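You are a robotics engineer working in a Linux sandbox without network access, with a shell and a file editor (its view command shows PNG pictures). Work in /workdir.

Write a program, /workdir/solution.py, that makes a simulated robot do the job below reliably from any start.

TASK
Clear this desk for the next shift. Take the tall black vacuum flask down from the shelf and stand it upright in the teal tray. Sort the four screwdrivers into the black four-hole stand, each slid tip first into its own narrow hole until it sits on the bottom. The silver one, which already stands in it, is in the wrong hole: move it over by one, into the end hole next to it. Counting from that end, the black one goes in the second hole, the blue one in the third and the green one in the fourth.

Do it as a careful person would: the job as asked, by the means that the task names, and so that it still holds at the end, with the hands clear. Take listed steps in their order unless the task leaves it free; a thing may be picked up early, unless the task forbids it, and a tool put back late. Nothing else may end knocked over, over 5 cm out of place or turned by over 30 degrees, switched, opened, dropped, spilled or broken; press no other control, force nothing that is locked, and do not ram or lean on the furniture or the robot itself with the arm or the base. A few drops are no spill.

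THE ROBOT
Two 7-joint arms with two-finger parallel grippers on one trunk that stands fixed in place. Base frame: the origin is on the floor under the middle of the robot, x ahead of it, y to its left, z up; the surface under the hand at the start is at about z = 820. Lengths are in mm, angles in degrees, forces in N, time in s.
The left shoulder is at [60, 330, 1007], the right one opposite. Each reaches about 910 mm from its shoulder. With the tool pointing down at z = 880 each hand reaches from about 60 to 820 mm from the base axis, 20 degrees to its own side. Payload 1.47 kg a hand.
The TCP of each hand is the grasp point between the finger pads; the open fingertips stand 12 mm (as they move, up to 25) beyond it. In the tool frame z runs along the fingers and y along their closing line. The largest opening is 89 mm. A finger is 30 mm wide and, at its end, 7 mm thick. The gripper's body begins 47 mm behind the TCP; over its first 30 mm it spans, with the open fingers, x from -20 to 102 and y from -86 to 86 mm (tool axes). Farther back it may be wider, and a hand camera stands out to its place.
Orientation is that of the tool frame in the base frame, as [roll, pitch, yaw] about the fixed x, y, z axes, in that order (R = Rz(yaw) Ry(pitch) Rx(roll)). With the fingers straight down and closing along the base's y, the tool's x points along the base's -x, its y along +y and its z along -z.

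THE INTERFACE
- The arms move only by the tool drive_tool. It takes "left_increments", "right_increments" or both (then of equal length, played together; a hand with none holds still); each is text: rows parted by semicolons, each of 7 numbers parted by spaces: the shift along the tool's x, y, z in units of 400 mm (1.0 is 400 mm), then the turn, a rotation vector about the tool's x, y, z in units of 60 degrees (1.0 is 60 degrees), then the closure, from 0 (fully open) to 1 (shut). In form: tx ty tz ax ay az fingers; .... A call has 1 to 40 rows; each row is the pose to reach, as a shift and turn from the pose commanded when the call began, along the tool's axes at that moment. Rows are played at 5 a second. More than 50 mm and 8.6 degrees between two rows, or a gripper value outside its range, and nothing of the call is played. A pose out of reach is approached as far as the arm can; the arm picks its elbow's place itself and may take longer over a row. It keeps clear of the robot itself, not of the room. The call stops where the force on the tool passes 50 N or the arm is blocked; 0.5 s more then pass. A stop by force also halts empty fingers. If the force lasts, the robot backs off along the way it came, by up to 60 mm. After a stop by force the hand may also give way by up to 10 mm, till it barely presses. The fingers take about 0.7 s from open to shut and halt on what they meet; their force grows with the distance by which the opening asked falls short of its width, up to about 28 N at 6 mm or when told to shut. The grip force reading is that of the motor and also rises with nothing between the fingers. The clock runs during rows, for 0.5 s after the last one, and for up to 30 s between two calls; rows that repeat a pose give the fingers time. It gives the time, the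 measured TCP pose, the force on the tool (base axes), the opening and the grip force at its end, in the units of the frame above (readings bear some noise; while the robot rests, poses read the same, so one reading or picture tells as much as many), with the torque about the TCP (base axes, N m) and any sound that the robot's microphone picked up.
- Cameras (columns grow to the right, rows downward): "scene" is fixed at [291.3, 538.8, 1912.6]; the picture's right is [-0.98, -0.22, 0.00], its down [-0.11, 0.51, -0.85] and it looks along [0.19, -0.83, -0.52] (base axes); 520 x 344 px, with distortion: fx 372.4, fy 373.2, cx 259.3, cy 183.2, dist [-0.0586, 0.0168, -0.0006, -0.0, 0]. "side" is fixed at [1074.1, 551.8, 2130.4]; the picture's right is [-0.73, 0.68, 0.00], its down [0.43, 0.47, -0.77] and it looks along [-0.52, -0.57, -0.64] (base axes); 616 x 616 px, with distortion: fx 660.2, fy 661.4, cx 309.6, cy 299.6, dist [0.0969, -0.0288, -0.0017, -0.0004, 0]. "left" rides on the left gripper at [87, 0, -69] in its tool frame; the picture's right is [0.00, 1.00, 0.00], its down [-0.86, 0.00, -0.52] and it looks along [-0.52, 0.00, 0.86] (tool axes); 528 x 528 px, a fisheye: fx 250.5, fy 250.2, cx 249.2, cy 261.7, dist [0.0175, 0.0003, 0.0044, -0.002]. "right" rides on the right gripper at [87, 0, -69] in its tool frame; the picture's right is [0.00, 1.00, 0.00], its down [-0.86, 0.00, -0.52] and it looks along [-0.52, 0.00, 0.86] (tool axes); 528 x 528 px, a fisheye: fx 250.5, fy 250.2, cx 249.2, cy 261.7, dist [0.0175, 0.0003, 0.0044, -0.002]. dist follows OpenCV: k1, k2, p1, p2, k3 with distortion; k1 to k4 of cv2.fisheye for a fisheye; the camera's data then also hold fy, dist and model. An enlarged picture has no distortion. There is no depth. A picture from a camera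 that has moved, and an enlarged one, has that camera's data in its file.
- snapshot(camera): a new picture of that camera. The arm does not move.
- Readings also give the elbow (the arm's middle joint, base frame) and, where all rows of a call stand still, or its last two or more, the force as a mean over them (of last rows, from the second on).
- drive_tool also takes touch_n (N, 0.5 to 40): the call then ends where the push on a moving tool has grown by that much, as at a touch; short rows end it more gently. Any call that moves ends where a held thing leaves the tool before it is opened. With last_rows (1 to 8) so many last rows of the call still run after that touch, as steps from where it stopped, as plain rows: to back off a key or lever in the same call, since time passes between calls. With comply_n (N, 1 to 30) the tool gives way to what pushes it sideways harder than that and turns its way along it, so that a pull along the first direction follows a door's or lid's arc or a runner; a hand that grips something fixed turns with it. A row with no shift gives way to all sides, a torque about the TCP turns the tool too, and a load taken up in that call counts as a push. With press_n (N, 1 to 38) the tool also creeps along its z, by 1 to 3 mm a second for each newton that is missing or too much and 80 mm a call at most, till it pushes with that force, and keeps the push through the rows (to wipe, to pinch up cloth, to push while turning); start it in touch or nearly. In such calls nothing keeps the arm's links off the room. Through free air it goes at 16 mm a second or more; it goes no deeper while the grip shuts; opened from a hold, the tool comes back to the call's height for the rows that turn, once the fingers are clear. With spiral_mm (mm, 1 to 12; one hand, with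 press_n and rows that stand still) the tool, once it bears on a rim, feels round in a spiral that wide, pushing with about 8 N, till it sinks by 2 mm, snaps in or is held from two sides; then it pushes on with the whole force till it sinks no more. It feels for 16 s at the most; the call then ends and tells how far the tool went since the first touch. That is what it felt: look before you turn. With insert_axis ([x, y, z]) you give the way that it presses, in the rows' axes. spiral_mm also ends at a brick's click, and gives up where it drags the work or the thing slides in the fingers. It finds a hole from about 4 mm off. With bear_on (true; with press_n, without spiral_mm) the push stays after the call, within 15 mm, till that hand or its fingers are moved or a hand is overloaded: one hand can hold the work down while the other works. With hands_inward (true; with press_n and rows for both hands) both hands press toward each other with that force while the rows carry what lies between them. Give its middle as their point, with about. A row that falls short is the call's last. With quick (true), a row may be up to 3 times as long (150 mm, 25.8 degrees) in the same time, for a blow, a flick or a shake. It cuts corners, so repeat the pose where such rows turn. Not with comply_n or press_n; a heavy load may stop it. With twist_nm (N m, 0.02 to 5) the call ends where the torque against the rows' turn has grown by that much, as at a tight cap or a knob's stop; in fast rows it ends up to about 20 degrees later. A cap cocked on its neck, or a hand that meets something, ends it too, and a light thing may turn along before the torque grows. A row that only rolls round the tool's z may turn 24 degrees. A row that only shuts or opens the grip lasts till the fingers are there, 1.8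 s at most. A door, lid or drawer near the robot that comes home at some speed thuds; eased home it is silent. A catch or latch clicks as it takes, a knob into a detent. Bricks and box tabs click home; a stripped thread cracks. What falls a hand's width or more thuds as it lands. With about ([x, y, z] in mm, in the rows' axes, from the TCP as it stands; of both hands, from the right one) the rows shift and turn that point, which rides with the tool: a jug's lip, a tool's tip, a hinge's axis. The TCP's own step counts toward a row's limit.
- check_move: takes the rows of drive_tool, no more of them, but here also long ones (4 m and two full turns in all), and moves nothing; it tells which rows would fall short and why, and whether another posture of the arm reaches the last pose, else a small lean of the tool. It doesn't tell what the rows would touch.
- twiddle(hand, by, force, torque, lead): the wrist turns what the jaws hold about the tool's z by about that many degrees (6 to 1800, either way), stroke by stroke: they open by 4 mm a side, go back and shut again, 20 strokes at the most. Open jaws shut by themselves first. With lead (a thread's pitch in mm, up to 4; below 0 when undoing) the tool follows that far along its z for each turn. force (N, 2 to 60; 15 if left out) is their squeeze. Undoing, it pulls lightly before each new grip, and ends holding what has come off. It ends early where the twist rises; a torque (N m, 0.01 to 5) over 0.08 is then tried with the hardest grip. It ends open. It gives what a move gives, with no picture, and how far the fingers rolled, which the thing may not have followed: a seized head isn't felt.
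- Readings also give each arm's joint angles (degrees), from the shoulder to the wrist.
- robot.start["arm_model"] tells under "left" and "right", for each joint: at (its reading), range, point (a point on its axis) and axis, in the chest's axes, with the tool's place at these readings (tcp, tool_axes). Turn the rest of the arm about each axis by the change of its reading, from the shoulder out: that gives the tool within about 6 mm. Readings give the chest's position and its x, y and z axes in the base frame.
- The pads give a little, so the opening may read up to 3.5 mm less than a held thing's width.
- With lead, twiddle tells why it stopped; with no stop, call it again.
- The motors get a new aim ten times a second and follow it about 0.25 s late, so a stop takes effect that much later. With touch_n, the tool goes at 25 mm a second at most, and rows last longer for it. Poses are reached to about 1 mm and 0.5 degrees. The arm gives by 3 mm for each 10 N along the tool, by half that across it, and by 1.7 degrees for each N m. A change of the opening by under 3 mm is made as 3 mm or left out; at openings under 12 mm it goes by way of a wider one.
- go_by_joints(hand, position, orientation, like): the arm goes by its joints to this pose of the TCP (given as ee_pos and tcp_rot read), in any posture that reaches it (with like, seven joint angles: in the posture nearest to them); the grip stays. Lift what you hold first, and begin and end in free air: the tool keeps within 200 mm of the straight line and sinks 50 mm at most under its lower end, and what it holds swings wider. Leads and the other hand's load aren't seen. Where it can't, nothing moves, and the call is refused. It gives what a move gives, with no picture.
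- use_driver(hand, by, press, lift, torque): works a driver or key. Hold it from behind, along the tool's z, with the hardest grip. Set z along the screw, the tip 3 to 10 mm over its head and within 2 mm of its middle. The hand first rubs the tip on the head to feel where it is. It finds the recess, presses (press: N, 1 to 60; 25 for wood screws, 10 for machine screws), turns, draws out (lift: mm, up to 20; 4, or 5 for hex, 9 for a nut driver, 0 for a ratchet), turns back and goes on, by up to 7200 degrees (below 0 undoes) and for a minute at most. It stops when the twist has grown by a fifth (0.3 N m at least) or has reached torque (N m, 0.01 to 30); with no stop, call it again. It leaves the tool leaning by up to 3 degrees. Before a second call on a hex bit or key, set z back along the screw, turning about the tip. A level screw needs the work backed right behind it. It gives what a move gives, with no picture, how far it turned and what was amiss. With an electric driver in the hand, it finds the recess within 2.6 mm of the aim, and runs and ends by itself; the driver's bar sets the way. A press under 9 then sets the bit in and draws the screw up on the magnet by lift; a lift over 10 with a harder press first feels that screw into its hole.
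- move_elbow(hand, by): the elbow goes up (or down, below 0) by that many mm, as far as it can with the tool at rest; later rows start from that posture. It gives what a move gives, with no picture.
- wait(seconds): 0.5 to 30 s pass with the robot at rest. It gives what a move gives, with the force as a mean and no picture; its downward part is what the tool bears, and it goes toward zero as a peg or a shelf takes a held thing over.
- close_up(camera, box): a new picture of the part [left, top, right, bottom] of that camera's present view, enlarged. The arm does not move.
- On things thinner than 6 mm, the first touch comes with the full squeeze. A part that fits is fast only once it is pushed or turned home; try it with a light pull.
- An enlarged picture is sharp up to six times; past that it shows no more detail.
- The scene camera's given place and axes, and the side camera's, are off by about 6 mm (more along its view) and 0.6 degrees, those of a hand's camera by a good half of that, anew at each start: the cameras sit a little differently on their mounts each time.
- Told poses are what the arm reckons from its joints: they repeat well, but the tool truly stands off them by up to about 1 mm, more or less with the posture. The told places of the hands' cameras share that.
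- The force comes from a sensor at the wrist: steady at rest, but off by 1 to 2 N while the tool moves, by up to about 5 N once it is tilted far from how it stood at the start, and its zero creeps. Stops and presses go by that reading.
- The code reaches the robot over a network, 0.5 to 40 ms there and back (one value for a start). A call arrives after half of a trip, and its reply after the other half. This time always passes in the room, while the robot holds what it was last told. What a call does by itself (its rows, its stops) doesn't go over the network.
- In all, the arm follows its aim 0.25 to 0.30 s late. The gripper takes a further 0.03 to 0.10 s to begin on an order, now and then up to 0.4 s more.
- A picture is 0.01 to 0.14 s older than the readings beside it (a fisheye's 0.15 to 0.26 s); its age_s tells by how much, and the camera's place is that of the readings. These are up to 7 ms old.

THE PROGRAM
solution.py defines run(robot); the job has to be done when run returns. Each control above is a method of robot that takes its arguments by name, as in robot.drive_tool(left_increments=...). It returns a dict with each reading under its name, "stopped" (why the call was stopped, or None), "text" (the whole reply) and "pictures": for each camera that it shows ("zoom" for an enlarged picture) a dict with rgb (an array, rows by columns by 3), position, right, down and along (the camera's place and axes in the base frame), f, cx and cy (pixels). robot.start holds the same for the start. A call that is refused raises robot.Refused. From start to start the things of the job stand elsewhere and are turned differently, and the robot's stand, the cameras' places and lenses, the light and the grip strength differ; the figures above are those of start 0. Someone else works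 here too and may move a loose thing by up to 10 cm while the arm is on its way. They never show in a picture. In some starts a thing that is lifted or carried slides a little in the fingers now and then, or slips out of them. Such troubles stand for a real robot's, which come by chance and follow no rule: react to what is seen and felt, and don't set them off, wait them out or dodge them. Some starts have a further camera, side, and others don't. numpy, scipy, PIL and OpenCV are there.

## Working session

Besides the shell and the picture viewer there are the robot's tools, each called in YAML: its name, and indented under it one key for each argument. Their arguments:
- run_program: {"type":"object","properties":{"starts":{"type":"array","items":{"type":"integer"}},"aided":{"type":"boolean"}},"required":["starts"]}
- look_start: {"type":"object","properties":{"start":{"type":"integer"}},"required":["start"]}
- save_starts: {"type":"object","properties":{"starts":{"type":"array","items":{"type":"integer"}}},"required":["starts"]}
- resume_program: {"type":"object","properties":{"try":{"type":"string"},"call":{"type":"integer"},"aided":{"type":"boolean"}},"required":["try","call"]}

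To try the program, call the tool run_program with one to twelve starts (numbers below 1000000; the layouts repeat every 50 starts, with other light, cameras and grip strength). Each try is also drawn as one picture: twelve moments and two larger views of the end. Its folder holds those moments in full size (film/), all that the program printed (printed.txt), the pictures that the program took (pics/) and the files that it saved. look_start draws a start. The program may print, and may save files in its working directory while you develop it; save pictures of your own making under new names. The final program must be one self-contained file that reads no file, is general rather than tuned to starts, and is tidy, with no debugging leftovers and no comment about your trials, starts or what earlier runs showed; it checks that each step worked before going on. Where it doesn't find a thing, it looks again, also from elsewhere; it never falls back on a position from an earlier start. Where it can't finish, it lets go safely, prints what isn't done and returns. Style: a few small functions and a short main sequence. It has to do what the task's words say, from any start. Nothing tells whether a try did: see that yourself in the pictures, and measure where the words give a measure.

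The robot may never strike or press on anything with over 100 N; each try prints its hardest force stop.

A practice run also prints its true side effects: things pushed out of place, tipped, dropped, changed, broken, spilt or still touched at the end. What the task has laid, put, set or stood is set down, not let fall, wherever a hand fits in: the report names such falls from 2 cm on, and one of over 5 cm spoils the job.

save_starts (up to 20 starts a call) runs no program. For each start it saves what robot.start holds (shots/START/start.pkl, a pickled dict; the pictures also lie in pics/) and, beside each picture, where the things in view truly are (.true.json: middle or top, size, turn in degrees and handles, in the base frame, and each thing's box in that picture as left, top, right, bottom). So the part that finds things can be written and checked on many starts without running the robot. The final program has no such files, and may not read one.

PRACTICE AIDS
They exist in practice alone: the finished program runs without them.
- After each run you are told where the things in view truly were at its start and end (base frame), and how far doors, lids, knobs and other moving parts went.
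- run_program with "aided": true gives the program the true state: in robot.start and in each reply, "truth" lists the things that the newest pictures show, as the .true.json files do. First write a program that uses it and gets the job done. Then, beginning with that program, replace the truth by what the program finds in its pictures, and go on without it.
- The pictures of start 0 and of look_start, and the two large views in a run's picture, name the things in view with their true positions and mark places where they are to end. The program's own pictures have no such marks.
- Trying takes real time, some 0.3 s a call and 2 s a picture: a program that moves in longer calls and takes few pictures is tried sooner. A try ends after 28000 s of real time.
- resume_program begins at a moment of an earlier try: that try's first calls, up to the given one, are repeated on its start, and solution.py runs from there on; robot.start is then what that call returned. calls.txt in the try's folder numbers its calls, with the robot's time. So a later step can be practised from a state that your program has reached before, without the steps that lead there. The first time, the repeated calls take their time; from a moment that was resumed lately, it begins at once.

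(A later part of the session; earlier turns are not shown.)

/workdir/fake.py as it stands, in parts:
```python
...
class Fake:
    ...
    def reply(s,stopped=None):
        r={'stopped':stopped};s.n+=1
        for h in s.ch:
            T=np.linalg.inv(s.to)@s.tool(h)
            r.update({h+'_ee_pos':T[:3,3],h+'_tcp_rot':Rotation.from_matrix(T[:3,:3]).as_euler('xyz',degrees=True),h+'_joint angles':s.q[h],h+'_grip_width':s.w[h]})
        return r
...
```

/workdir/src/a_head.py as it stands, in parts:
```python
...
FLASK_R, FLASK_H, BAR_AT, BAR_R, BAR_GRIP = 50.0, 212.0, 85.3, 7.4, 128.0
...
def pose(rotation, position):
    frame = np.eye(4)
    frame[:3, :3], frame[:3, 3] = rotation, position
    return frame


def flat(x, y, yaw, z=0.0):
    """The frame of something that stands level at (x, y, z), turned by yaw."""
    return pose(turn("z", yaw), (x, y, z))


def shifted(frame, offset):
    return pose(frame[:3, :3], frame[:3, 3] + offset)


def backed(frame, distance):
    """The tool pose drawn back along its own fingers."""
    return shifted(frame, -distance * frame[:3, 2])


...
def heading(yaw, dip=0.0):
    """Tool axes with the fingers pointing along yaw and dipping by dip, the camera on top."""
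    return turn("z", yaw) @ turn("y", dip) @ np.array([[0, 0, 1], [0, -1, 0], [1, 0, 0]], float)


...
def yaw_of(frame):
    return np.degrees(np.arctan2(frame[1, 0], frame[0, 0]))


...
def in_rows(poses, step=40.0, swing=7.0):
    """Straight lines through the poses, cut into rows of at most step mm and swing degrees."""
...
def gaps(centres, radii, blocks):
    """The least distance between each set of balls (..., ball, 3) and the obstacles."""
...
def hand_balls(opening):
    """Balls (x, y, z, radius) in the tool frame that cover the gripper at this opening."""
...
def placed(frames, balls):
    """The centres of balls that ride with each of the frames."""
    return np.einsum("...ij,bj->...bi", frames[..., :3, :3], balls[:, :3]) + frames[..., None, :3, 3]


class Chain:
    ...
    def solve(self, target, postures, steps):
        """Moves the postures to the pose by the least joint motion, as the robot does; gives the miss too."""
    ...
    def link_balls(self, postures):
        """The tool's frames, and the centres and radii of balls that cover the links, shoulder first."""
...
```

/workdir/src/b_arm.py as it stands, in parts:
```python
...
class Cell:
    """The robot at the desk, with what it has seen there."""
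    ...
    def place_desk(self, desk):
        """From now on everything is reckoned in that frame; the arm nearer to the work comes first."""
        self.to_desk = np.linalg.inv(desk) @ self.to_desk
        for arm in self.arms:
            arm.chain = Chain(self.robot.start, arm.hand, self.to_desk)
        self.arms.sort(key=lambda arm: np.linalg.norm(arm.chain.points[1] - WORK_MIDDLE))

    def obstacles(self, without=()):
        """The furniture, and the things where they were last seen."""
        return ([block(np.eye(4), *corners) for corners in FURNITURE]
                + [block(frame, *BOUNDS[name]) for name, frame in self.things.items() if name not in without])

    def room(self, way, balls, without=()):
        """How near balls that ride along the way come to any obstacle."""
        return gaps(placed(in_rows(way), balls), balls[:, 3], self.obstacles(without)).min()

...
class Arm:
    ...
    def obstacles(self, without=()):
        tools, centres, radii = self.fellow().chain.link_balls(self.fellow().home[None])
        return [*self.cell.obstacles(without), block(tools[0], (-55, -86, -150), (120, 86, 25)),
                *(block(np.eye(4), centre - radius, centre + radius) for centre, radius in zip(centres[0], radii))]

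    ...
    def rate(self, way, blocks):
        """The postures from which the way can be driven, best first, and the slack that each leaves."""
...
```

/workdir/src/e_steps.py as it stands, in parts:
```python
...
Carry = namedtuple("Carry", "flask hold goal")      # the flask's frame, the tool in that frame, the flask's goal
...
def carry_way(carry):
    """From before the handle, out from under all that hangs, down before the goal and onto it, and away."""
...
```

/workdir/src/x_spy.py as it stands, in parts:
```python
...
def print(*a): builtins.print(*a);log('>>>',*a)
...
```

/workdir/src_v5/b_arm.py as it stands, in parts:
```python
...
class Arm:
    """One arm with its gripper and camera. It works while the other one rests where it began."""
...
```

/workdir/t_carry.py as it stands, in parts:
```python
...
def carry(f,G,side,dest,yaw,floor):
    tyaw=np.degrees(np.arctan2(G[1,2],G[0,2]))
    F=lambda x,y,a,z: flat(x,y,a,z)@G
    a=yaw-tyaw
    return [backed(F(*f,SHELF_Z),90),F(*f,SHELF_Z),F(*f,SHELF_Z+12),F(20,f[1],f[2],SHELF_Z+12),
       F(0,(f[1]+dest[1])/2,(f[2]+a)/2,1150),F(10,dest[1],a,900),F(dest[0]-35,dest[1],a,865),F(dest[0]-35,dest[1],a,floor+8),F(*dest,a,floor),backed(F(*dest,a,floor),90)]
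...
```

```bash
cd /workdir && cat > t30.py <<'E'
from fake import *
import fake
Arm.view_of=lambda self,p:None
def cell_of(stand,flask,home=None):
    R=Fake(stand,flask,home);c=Cell(R);c.place_desk(np.linalg.inv(R.to));c.things={k:v.copy() for k,v in R.T.items()};c.holes=[None,'silver',None,None];return c
def explain(arm,q,way,wo=(),lim0=12):
    q=q[None];ch=arm.chain;hand=hand_balls(29);blocks=arm.obstacles(wo)
    for row in in_rows(way):
        r,miss=ch.solve(row,q,4);step=np.abs(r-q).max();q=r
        tools,c,rad=ch.link_balls(q);c=np.concatenate([c,placed(tools,hand)],1);rad=np.concatenate([rad,hand[:,3]])
        G=np.array([gaps(c[:,3:12],rad[3:12],[b])[0] for b in blocks]);tr=np.array([gaps(c[:,3:],rad[3:],[b])[0]-15 for b in ch.trunk])
        k=np.argmin([gaps(c[:,i:i+1],rad[i:i+1],[blocks[G.argmin()]])[0] for i in range(3,12)])+3
        ap=(np.linalg.norm(c[:,:4,None]-c[:,None,8:],axis=-1)-rad[:4,None]-rad[8:]).min();lim=np.minimum(q-ch.low,ch.high-q)[0]
        if min(G.min(),tr.min(),ap,2*lim.min()-4,2*(q[0,3]-25),100-3*step)<lim0 or miss[0]>2: print('      row',row[:3,3].round(),f'miss {miss[0]:.1f} step {step:.0f} room {G.min():.0f}#{G.argmin()}b{k} trunk {tr.min():.0f}#{tr.argmin()} apart {ap:.0f} lim {lim.min():.0f}#{lim.argmin()}',q[0].round())
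if __name__=='__main__':
    c=cell_of((-610,-245,-45),(207,-280,93));a=c.arms[0];print(a.hand,a.home,a.chain.low,a.chain.high,a.chain.points[1]);F=c.things['flask'];wo=('flask','tray');a.cell.reply['left_grip_width']=29
    for dip in (12,0,-12):
        for yaw in (20,5,30,-15,-35):
            k=Carry(F,backed(pose(heading(-90,dip),(BAR_AT,0,BAR_GRIP)),12),flat(120,105,yaw+90,828));w=carry_way(k);P,S=a.rate(w,a.obstacles(wo))
            print(dip,yaw,'room',round(c.room(w,hand_balls(29),wo)),len(P),S.max(initial=-999).round(),(S>0).sum(),P[S.argmax()].round())
            if yaw in(20,-15): explain(a,P[S.argmax()],w,wo)
E
python t30.py
```

```text
left [-51.6  -7.  -17.6  80.   -2.2 106.7 110.3] [-175. -116. -175.   -3. -175.  -95. -175.] [175. 118. 175. 181. 175. 178. 175.] [-334.2  -54.2 1007.1]
12 20 room 11 198 2.0 2 [  52.   69. -149.  100.   79.   66.  -24.]
      row [ -30.  139. 1089.] miss 0.0 step 9 room 87#16b11 trunk 100#1 apart 7 lim 7#3 [  59.   77. -150.  174.  110.   54.  -90.]
      row [ -30.  160. 1060.] miss 0.0 step 10 room 61#16b11 trunk 114#1 apart 6 lim 7#3 [  56.   71. -147.  174.  117.   55. -100.]
      row [ -30.  181. 1030.] miss 0.0 step 10 room 41#16b11 trunk 128#1 apart 10 lim 7#3 [  51.   62. -144.  174.  124.   58. -110.]
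      row [ 11. 156. 974.] miss 0.0 step 9 room 68#16b11 trunk 126#1 apart 25 lim 8#3 [  54.   53. -127.  173.  149.   54. -122.]
12 5 room -4 189 -16.0 0 [  28.   79. -163.  100.  101.   89.  -24.]
12 30 room 11 198 -5.0 0 [-119.  -64.   34.  100.   70.   57.  -22.]
12 -15 room 4 194 -47.0 0 [-121.  -65.   34.  100.   72.   59.  -22.]
      row [   0.  -85. 1370.] miss 0.0 step 6 room 203#27b4 trunk 12#1 apart 215 lim 42#1 [-104.  -74.   17.  132.   73.   61.  -46.]
      row [  -1.  -57. 1345.] miss 0.0 step 6 room 200#27b4 trunk 2#1 apart 192 lim 43#1 [-102.  -73.   16.  137.   75.   61.  -52.]
      row [  -2.  -29. 1320.] miss 0.0 step 7 room 201#27b4 trunk -6#1 apart 171 lim 40#3 [-101.  -72.   13.  141.   76.   60.  -59.]
      row [  -3.   -1. 1295.] miss 0.0 step 7 room 189#17b10 trunk -13#1 apart 153 lim 36#3 [-100.  -70.   11.  145.   77.   60.  -66.]
      row [  -0.   20. 1266.] miss 0.0 step 7 room 163#17b10 trunk -18#1 apart 134 lim 33#3 [-99. -68.   9. 148.  79.  60. -72.]
      row [   2.   41. 1237.] miss 0.0 step 7 room 138#17b10 trunk -21#1 apart 119 lim 30#3 [-98. -65.   7. 151.  81.  60. -79.]
      row [   5.   63. 1207.] miss 0.0 step 7 room 112#17b10 trunk -20#1 apart 108 lim 27#3 [-98. -61.   5. 154.  82.  60. -87.]
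      row [   8.   84. 1178.] miss 0.0 step 8 room 87#17b10 trunk -14#1 apart 100 lim 26#3 [-97. -55.   2. 155.  83.  60. -95.]
      row [  10.  105. 1148.] miss 0.0 step 8 room 61#17b10 trunk -1#1 apart 98 lim 25#3 [ -97.  -49.   -1.  156.   84.   62. -102.]
      row [  16.  148. 1089.] miss 0.0 step 8 room 11#17b10 trunk 52#1 apart 108 lim 27#3 [ -97.  -34.   -7.  154.   86.   65. -118.]
      row [  18.  169. 1060.] miss 0.0 step 9 room -18#16b10 trunk 90#1 apart 119 lim 30#3 [ -97.  -25.  -10.  151.   86.   68. -125.]
      row [  21.  190. 1030.] miss 0.0 step 9 room -47#16b10 trunk 132#1 apart 134 lim 33#3 [ -97.  -17.  -12.  148.   86.   71. -131.]
      row [  50.  190. 1019.] miss 0.0 step 5 room -38#16b10 trunk 156#1 apart 146 lim 35#3 [ -94.  -12.  -10.  146.   91.   69. -133.]
      row [  79.  190. 1008.] miss 0.0 step 5 room -16#16b8 trunk 174#1 apart 160 lim 38#3 [ -92.   -7.   -8.  143.   96.   67. -135.]
      row [109. 190. 996.] miss 0.0 step 5 room 7#16b8 trunk 186#1 apart 176 lim 38#6 [ -90.   -3.   -6.  140.  100.   65. -137.]
      row [ 95. 200. 966.] miss 0.0 step 5 room -8#16b8 trunk 197#1 apart 173 lim 33#6 [ -92.    2.   -7.  141.   99.   68. -142.]
      row [ 60. 209. 974.] miss 0.0 step 5 room -45#16b8 trunk 189#1 apart 162 lim 35#6 [ -95.   -2.  -10.  143.   94.   71. -140.]
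12 -35 room -43 200 -44.0 0 [-137.  -73.   26.  100.   88.   75.  -25.]
0 20 room 11 207 -16.0 0 [-123.  -78.   35.  114.   90.   49.  -31.]
      row [ -30.   77. 1175.] miss 0.0 step 7 room 156#16b11 trunk 60#1 apart 10 lim 8#3 [-111.  -93.   28.  173.  110.   48.  -78.]
      row [ -30.   98. 1146.] miss 0.0 step 8 room 127#16b11 trunk 69#1 apart -3 lim 5#3 [-113.  -90.   31.  176.  118.   50.  -85.]
      row [ -30.  119. 1116.] miss 0.0 step 8 room 101#16b11 trunk 83#1 apart -11 lim 3#3 [-116.  -86.   33.  178.  125.   53.  -94.]
      row [ -30.  139. 1087.] miss 0.0 step 9 room 78#16b11 trunk 102#1 apart -15 lim 2#3 [-120.  -79.   36.  179.  133.   57. -103.]
      row [ -30.  160. 1057.] miss 0.0 step 10 room 60#16b11 trunk 118#1 apart -13 lim 1#3 [-126.  -70.   38.  180.  139.   63. -112.]
      row [ -30.  181. 1028.] miss 0.0 step 11 room 43#16b11 trunk 137#1 apart -7 lim 2#3 [-133.  -59.   42.  179.  143.   71. -122.]
      row [  -1.  181. 1017.] miss 0.0 step 8 room 43#16b11 trunk 140#1 apart 17 lim 6#3 [-133.  -52.   48.  175.  152.   69. -128.]
      row [ 80. 181. 956.] miss 0.0 step 7 room 62#16b10 trunk 176#1 apart 88 lim 7#4 [-150.  -25.   74.  163.  168.   71. -152.]
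      row [ 44. 168. 956.] miss 0.0 step 9 room 67#16b10 trunk 163#1 apart 50 lim 8#4 [-141.  -32.   66.  170.  167.   73. -147.]
      row [  9. 155. 956.] miss 0.0 step 8 room 69#16b11 trunk 148#1 apart 13 lim 3#3 [-134.  -39.   61.  178.  167.   75. -142.]
0 5 room -7 190 -16.0 0 [  33.   91. -158.  115.  108.   74.  -27.]
0 30 room 11 199 -100.0 0 [-29. -34.   5. 115. -67.  25.  68.]
0 -15 room 3 184 -72.0 0 [-119.  -75.   37.  114.   87.   45.  -31.]
      row [  -0.  -85. 1368.] miss 0.0 step 7 room 186#27b4 trunk 8#1 apart 172 lim 36#1 [-102.  -80.   21.  141.   89.   51.  -54.]
      row [  -1.  -57. 1343.] miss 0.0 step 7 room 184#27b4 trunk -2#1 apart 149 lim 36#3 [-101.  -79.   19.  145.   91.   52.  -61.]
      row [  -2.  -29. 1318.] miss 0.0 step 7 room 184#27b4 trunk -10#1 apart 129 lim 32#3 [-99. -77.  16. 149.  93.  53. -69.]
      row [  -3.   -1. 1293.] miss 0.0 step 8 room 188#17b10 trunk -18#1 apart 112 lim 28#3 [-99. -74.  12. 153.  94.  55. -76.]
      row [  -0.   20. 1264.] miss 0.0 step 7 room 162#17b10 trunk -22#1 apart 95 lim 25#3 [-98. -72.  10. 156.  96.  56. -84.]
      row [   2.   41. 1234.] miss 0.0 step 8 room 137#17b10 trunk -24#1 apart 82 lim 22#3 [-98. -68.   7. 159.  98.  58. -92.]
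      row [   5.   63. 1205.] miss 0.0 step 8 room 111#17b10 trunk -22#1 apart 73 lim 21#3 [-98. -62.   4. 160.  98.  61. -99.]
      row [   7.   84. 1175.] miss 0.0 step 8 room 73#16b10 trunk -12#1 apart 69 lim 20#3 [ -98.  -55.    1.  161.   99.   64. -108.]
      row [  10.  105. 1146.] miss 0.0 step 8 room 34#16b10 trunk 7#1 apart 71 lim 20#3 [ -99.  -47.   -2.  161.   98.   68. -115.]
      row [  13.  127. 1116.] miss 0.0 step 9 room -5#16b10 trunk 37#1 apart 78 lim 21#3 [ -99.  -38.   -6.  160.   97.   72. -123.]
      row [  15.  148. 1087.] miss 0.0 step 10 room -41#16b10 trunk 76#1 apart 90 lim 24#3 [ -99.  -29.   -9.  157.   96.   76. -130.]
      row [  18.  169. 1057.] miss 0.0 step 10 room -71#16b10 trunk 121#1 apart 107 lim 27#3 [-100.  -19.  -11.  154.   95.   80. -136.]
      row [  20.  190. 1028.] miss 0.0 step 10 room -72#16b10 trunk 168#1 apart 127 lim 31#3 [-100.   -9.  -13.  150.   94.   84. -141.]
      row [  50.  190. 1017.] miss 0.0 step 5 room -43#16b10 trunk 181#1 apart 139 lim 32#6 [ -97.   -5.  -11.  148.   99.   82. -143.]
      row [  79.  190. 1005.] miss 0.0 step 4 room -31#16b8 trunk 192#1 apart 153 lim 30#6 [ -95.   -1.   -8.  145.  104.   80. -145.]
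      row [108. 190. 994.] miss 0.0 step 5 room -6#16b8 trunk 203#1 apart 170 lim 28#6 [ -93.    4.   -6.  141.  108.   79. -147.]
      row [119. 190. 975.] miss 0.0 step 4 room 5#16b8 trunk 213#1 apart 178 lim 25#6 [ -92.    8.   -6.  140.  109.   79. -150.]
      row [130. 190. 956.] miss 0.0 step 4 room 3#16b7 trunk 223#1 apart 186 lim 23#6 [ -92.   12.   -5.  138.  111.   80. -152.]
      row [ 94. 200. 956.] miss 0.0 step 5 room -21#16b8 trunk 219#1 apart 172 lim 23#6 [ -95.   10.   -8.  141.  106.   83. -152.]
      row [ 58. 210. 956.] miss 0.0 step 5 room -58#16b8 trunk 215#1 apart 162 lim 23#6 [ -98.    9.  -11.  143.  101.   86. -152.]
0 -35 room -45 203 -57.0 0 [-123.  -78.   35.  114.   91.   50.  -31.]
-12 20 room 11 204 -100.0 0 [ -22.  -36.    1.  121. -107.   27.  103.]
      row [ -29.   98. 1143.] miss 0.0 step 11 room 32#16b7 trunk 69#1 apart 10 lim 10#3 [ -34.  -98.  -64.  171. -158.   18.   89.]
      row [ -30.  119. 1114.] miss 0.0 step 11 room 20#16b7 trunk 65#1 apart 7 lim 6#4 [ -36.  -99.  -75.  170. -169.   17.   89.]
      row [ -30.  139. 1084.] miss 9.0 step 11 room 9#16b7 trunk 63#1 apart 13 lim 0#4 [ -36. -102.  -85.  168. -175.   15.   86.]
      row [ -30.  160. 1055.] miss 24.3 step 12 room -11#16b8 trunk 61#1 apart 26 lim 0#4 [ -37. -107.  -97.  165. -175.   12.   76.]
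      row [ -30.  181. 1026.] miss 23.7 step 12 room -30#16b8 trunk 39#0 apart 44 lim 0#4 [ -38. -113. -108.  161. -175.    9.   64.]
      row [  -1.  181. 1014.] miss 23.0 step 9 room -30#16b8 trunk 23#0 apart 61 lim 0#1 [ -33. -116. -113.  159. -175.   13.   55.]
      row [  28.  181. 1003.] miss 52.7 step 5 room -32#16b8 trunk 24#0 apart 79 lim 0#1 [ -28. -116. -116.  156. -175.   17.   51.]
      row [ 58. 181. 992.] miss 78.7 step 5 room -37#16b8 trunk 27#0 apart 99 lim 0#1 [ -23. -116. -117.  153. -175.   20.   51.]
      row [ 69. 181. 973.] miss 97.2 step 4 room -39#16b8 trunk 16#0 apart 109 lim 0#1 [ -24. -116. -120.  151. -175.   19.   49.]
      row [ 80. 181. 954.] miss 119.7 step 4 room -41#16b8 trunk 5#0 apart 112 lim 0#1 [ -26. -116. -125.  148. -175.   17.   46.]
      row [ 45. 169. 946.] miss 110.8 step 12 room -13#16b8 trunk -21#0 apart 74 lim 0#1 [ -39. -116. -135.  152. -175.   12.   38.]
      row [ 11. 156. 938.] miss 82.3 step 9 room 13#16b8 trunk -38#0 apart 46 lim 0#1 [ -48. -116. -144.  155. -175.    5.   29.]
-12 5 room -4 199 -16.0 0 [  31.  104. -155.  125.  121.   64.  -29.]
-12 30 room 11 206 -100.0 0 [ -22.  -36.    0.  121. -107.   27.  103.]
-12 -15 room 4 198 -76.0 0 [  47.   95. -145.  123.  114.   49.  -36.]
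      row [  10.  105. 1143.] miss 0.0 step 11 room 3#16b10 trunk 128#1 apart 44 lim 14#3 [  47.   47. -156.  167.  119.   99. -120.]
      row [  13.  126. 1114.] miss 0.0 step 12 room -24#16b10 trunk 144#1 apart 57 lim 17#3 [  43.   35. -154.  164.  115.  102. -129.]
      row [  16.  148. 1084.] miss 0.0 step 12 room -49#16b10 trunk 164#1 apart 77 lim 21#3 [  38.   23. -152.  160.  110.  103. -137.]
      row [  18.  169. 1055.] miss 0.0 step 12 room -71#16b10 trunk 182#1 apart 100 lim 26#2 [  35.   11. -149.  155.  105.  101. -145.]
      row [  21.  190. 1026.] miss 0.0 step 12 room -74#16b9 trunk 194#1 apart 127 lim 25#6 [  33.   -1. -148.  150.  100.   98. -150.]
      row [  50.  190. 1014.] miss 0.0 step 5 room -61#16b9 trunk 200#1 apart 141 lim 22#6 [  36.   -6. -146.  147.  103.   93. -153.]
      row [  79.  190. 1003.] miss 0.0 step 5 room -40#16b8 trunk 208#1 apart 157 lim 20#6 [  39.  -11. -144.  144.  105.   89. -155.]
      row [109. 190. 992.] miss 0.0 step 5 room -30#16b7 trunk 218#1 apart 176 lim 17#6 [  42.  -16. -142.  140.  108.   84. -158.]
      row [120. 190. 973.] miss 0.0 step 5 room -44#16b7 trunk 227#1 apart 186 lim 14#6 [  44.  -22. -143.  138.  107.   82. -161.]
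      row [131. 190. 954.] miss 0.0 step 5 room -40#16b7 trunk 237#1 apart 197 lim 11#6 [  46.  -26. -143.  136.  107.   80. -164.]
      row [ 95. 200. 946.] miss 0.0 step 5 room -70#16b7 trunk 223#0 apart 185 lim 11#6 [  42.  -26. -146.  138.  102.   84. -164.]
      row [ 60. 209. 938.] miss 0.0 step 5 room -76#16b7 trunk 205#0 apart 178 lim 11#6 [  39.  -26. -149.  140.   97.   87. -164.]
-12 -35 room -43 211 -65.0 0 [-124.  -88.   40.  122.  111.   39.  -41.]
```

```bash
cd /workdir && cat > t31.py <<'E'
from t30 import *
def way2(carry,kind):
    (x, y, z), goal_y = carry.flask[:3, 3], carry.goal[1, 3]
    yaw, goal_yaw, high = yaw_of(carry.flask), yaw_of(carry.goal), max(z + 30, 990)
    if kind=='A': mid=[flat(20, y, yaw, z + 30), flat(20, y, yaw, high),flat(0, (y + goal_y) / 2, (yaw + goal_yaw) / 2, (high + 990) / 2), flat(10, goal_y, goal_yaw, 900)]
    if kind=='B': mid=[flat(60, y, yaw, z + 30), flat(60, y, yaw, 990), flat(50, goal_y-100, goal_yaw, 980), flat(50, goal_y, goal_yaw, 900)]
    if kind=='C': mid=[flat(20, y, yaw, z + 30), flat(20, y, yaw, high),flat(15, (y + goal_y) / 2, (yaw + goal_yaw) / 2, (high + 990) / 2), flat(50, goal_y, goal_yaw, 900)]
    stops = [carry.flask, flat(x, y, yaw, z + 30), *mid, shifted(carry.goal, (-22, 0, 38)), carry.goal]
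    way = [stop @ carry.hold for stop in stops]
    return [backed(way[0], 90), *way, backed(way[-1], 75)]
for fl in ((207,-280,93),(200,-280,-90)):
  c=cell_of((-610,-245,-45),fl);a=c.arms[0];F=c.things['flask'];wo=('flask','tray');a.cell.reply['left_grip_width']=29;side=np.sign(fl[2])
  for kind in 'ABC':
    for dip in (12,25,35):
        out=[]
        for yaw in (45,30,20,5):
            k=Carry(F,backed(pose(heading(-90*side,dip),(BAR_AT,0,BAR_GRIP)),12),flat(120,105,yaw+90*side,828));w=way2(k,kind);P,S=a.rate(w,a.obstacles(wo))
            out.append(f'{yaw}: room {c.room(w,hand_balls(29),wo):3.0f} slack {S.max(initial=-999):4.0f} n{(S>0).sum():3d}')
        print(fl,kind,dip,' | '.join(out),flush=True)
E
python t31.py
```

```text
(207, -280, 93) A 12 45: room  11 slack  -25 n  0 | 30: room  11 slack  -10 n  0 | 20: room  11 slack   12 n  3 | 5: room  -4 slack  -16 n  0
(207, -280, 93) A 25 45: room  10 slack   -9 n  0 | 30: room  10 slack   13 n  6 | 20: room  10 slack   24 n  7 | 5: room   8 slack   -8 n  0
(207, -280, 93) A 35 45: room  10 slack   17 n  7 | 30: room  10 slack   24 n 11 | 20: room  10 slack   24 n 14 | 5: room  10 slack   23 n  5
(207, -280, 93) B 12 45: room  11 slack  -18 n  0 | 30: room  11 slack  -31 n  0 | 20: room  11 slack  -49 n  0 | 5: room  11 slack  -39 n  0
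(207, -280, 93) B 25 45: room  10 slack   10 n  2 | 30: room  10 slack  -13 n  0 | 20: room  10 slack   -4 n  0 | 5: room  10 slack  -23 n  0
(207, -280, 93) B 35 45: room  10 slack   19 n 13 | 30: room  10 slack   31 n 17 | 20: room  10 slack    2 n  2 | 5: room  10 slack    5 n  2
(207, -280, 93) C 12 45: room  11 slack    9 n  3 | 30: room  11 slack    7 n  6 | 20: room  11 slack   11 n 14 | 5: room  11 slack  -16 n  0
(207, -280, 93) C 25 45: room  10 slack   20 n 11 | 30: room  10 slack   14 n  7 | 20: room  10 slack   18 n 10 | 5: room  10 slack   -8 n  0
(207, -280, 93) C 35 45: room  10 slack   19 n 15 | 30: room  10 slack   28 n 19 | 20: room  10 slack   20 n  6 | 5: room  10 slack   33 n 11
(200, -280, -90) A 12 45: room   5 slack   32 n 15 | 30: room  10 slack   15 n 14 | 20: room  20 slack    4 n 16 | 5: room  40 slack  -71 n  0
(200, -280, -90) A 25 45: room -14 slack   31 n 26 | 30: room  -9 slack   25 n 11 | 20: room  -5 slack   16 n  7 | 5: room  13 slack  -13 n  0
(200, -280, -90) A 35 45: room -24 slack -999 n  0 | 30: room -21 slack -999 n  0 | 20: room -17 slack -999 n  0 | 5: room  -9 slack -999 n  0
(200, -280, -90) B 12 45: room   5 slack   39 n 37 | 30: room  10 slack   30 n 21 | 20: room  20 slack   18 n 20 | 5: room  39 slack  -38 n  0
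(200, -280, -90) B 25 45: room -14 slack   33 n 24 | 30: room  -9 slack   31 n 21 | 20: room  -5 slack   29 n 15 | 5: room  13 slack   -1 n  0
(200, -280, -90) B 35 45: room -24 slack -999 n  0 | 30: room -21 slack -999 n  0 | 20: room -17 slack -999 n  0 | 5: room  -9 slack -999 n  0
(200, -280, -90) C 12 45: room   5 slack   39 n 25 | 30: room  10 slack   29 n 17 | 20: room  20 slack   15 n 12 | 5: room  39 slack    0 n  1
(200, -280, -90) C 25 45: room -14 slack   31 n 42 | 30: room  -9 slack   29 n 22 | 20: room  -5 slack   29 n 15 | 5: room  13 slack    8 n  3
(200, -280, -90) C 35 45: room -24 slack -999 n  0 | 30: room -21 slack -999 n  0 | 20: room -17 slack -999 n  0 | 5: room  -9 slack -999 n  0
```

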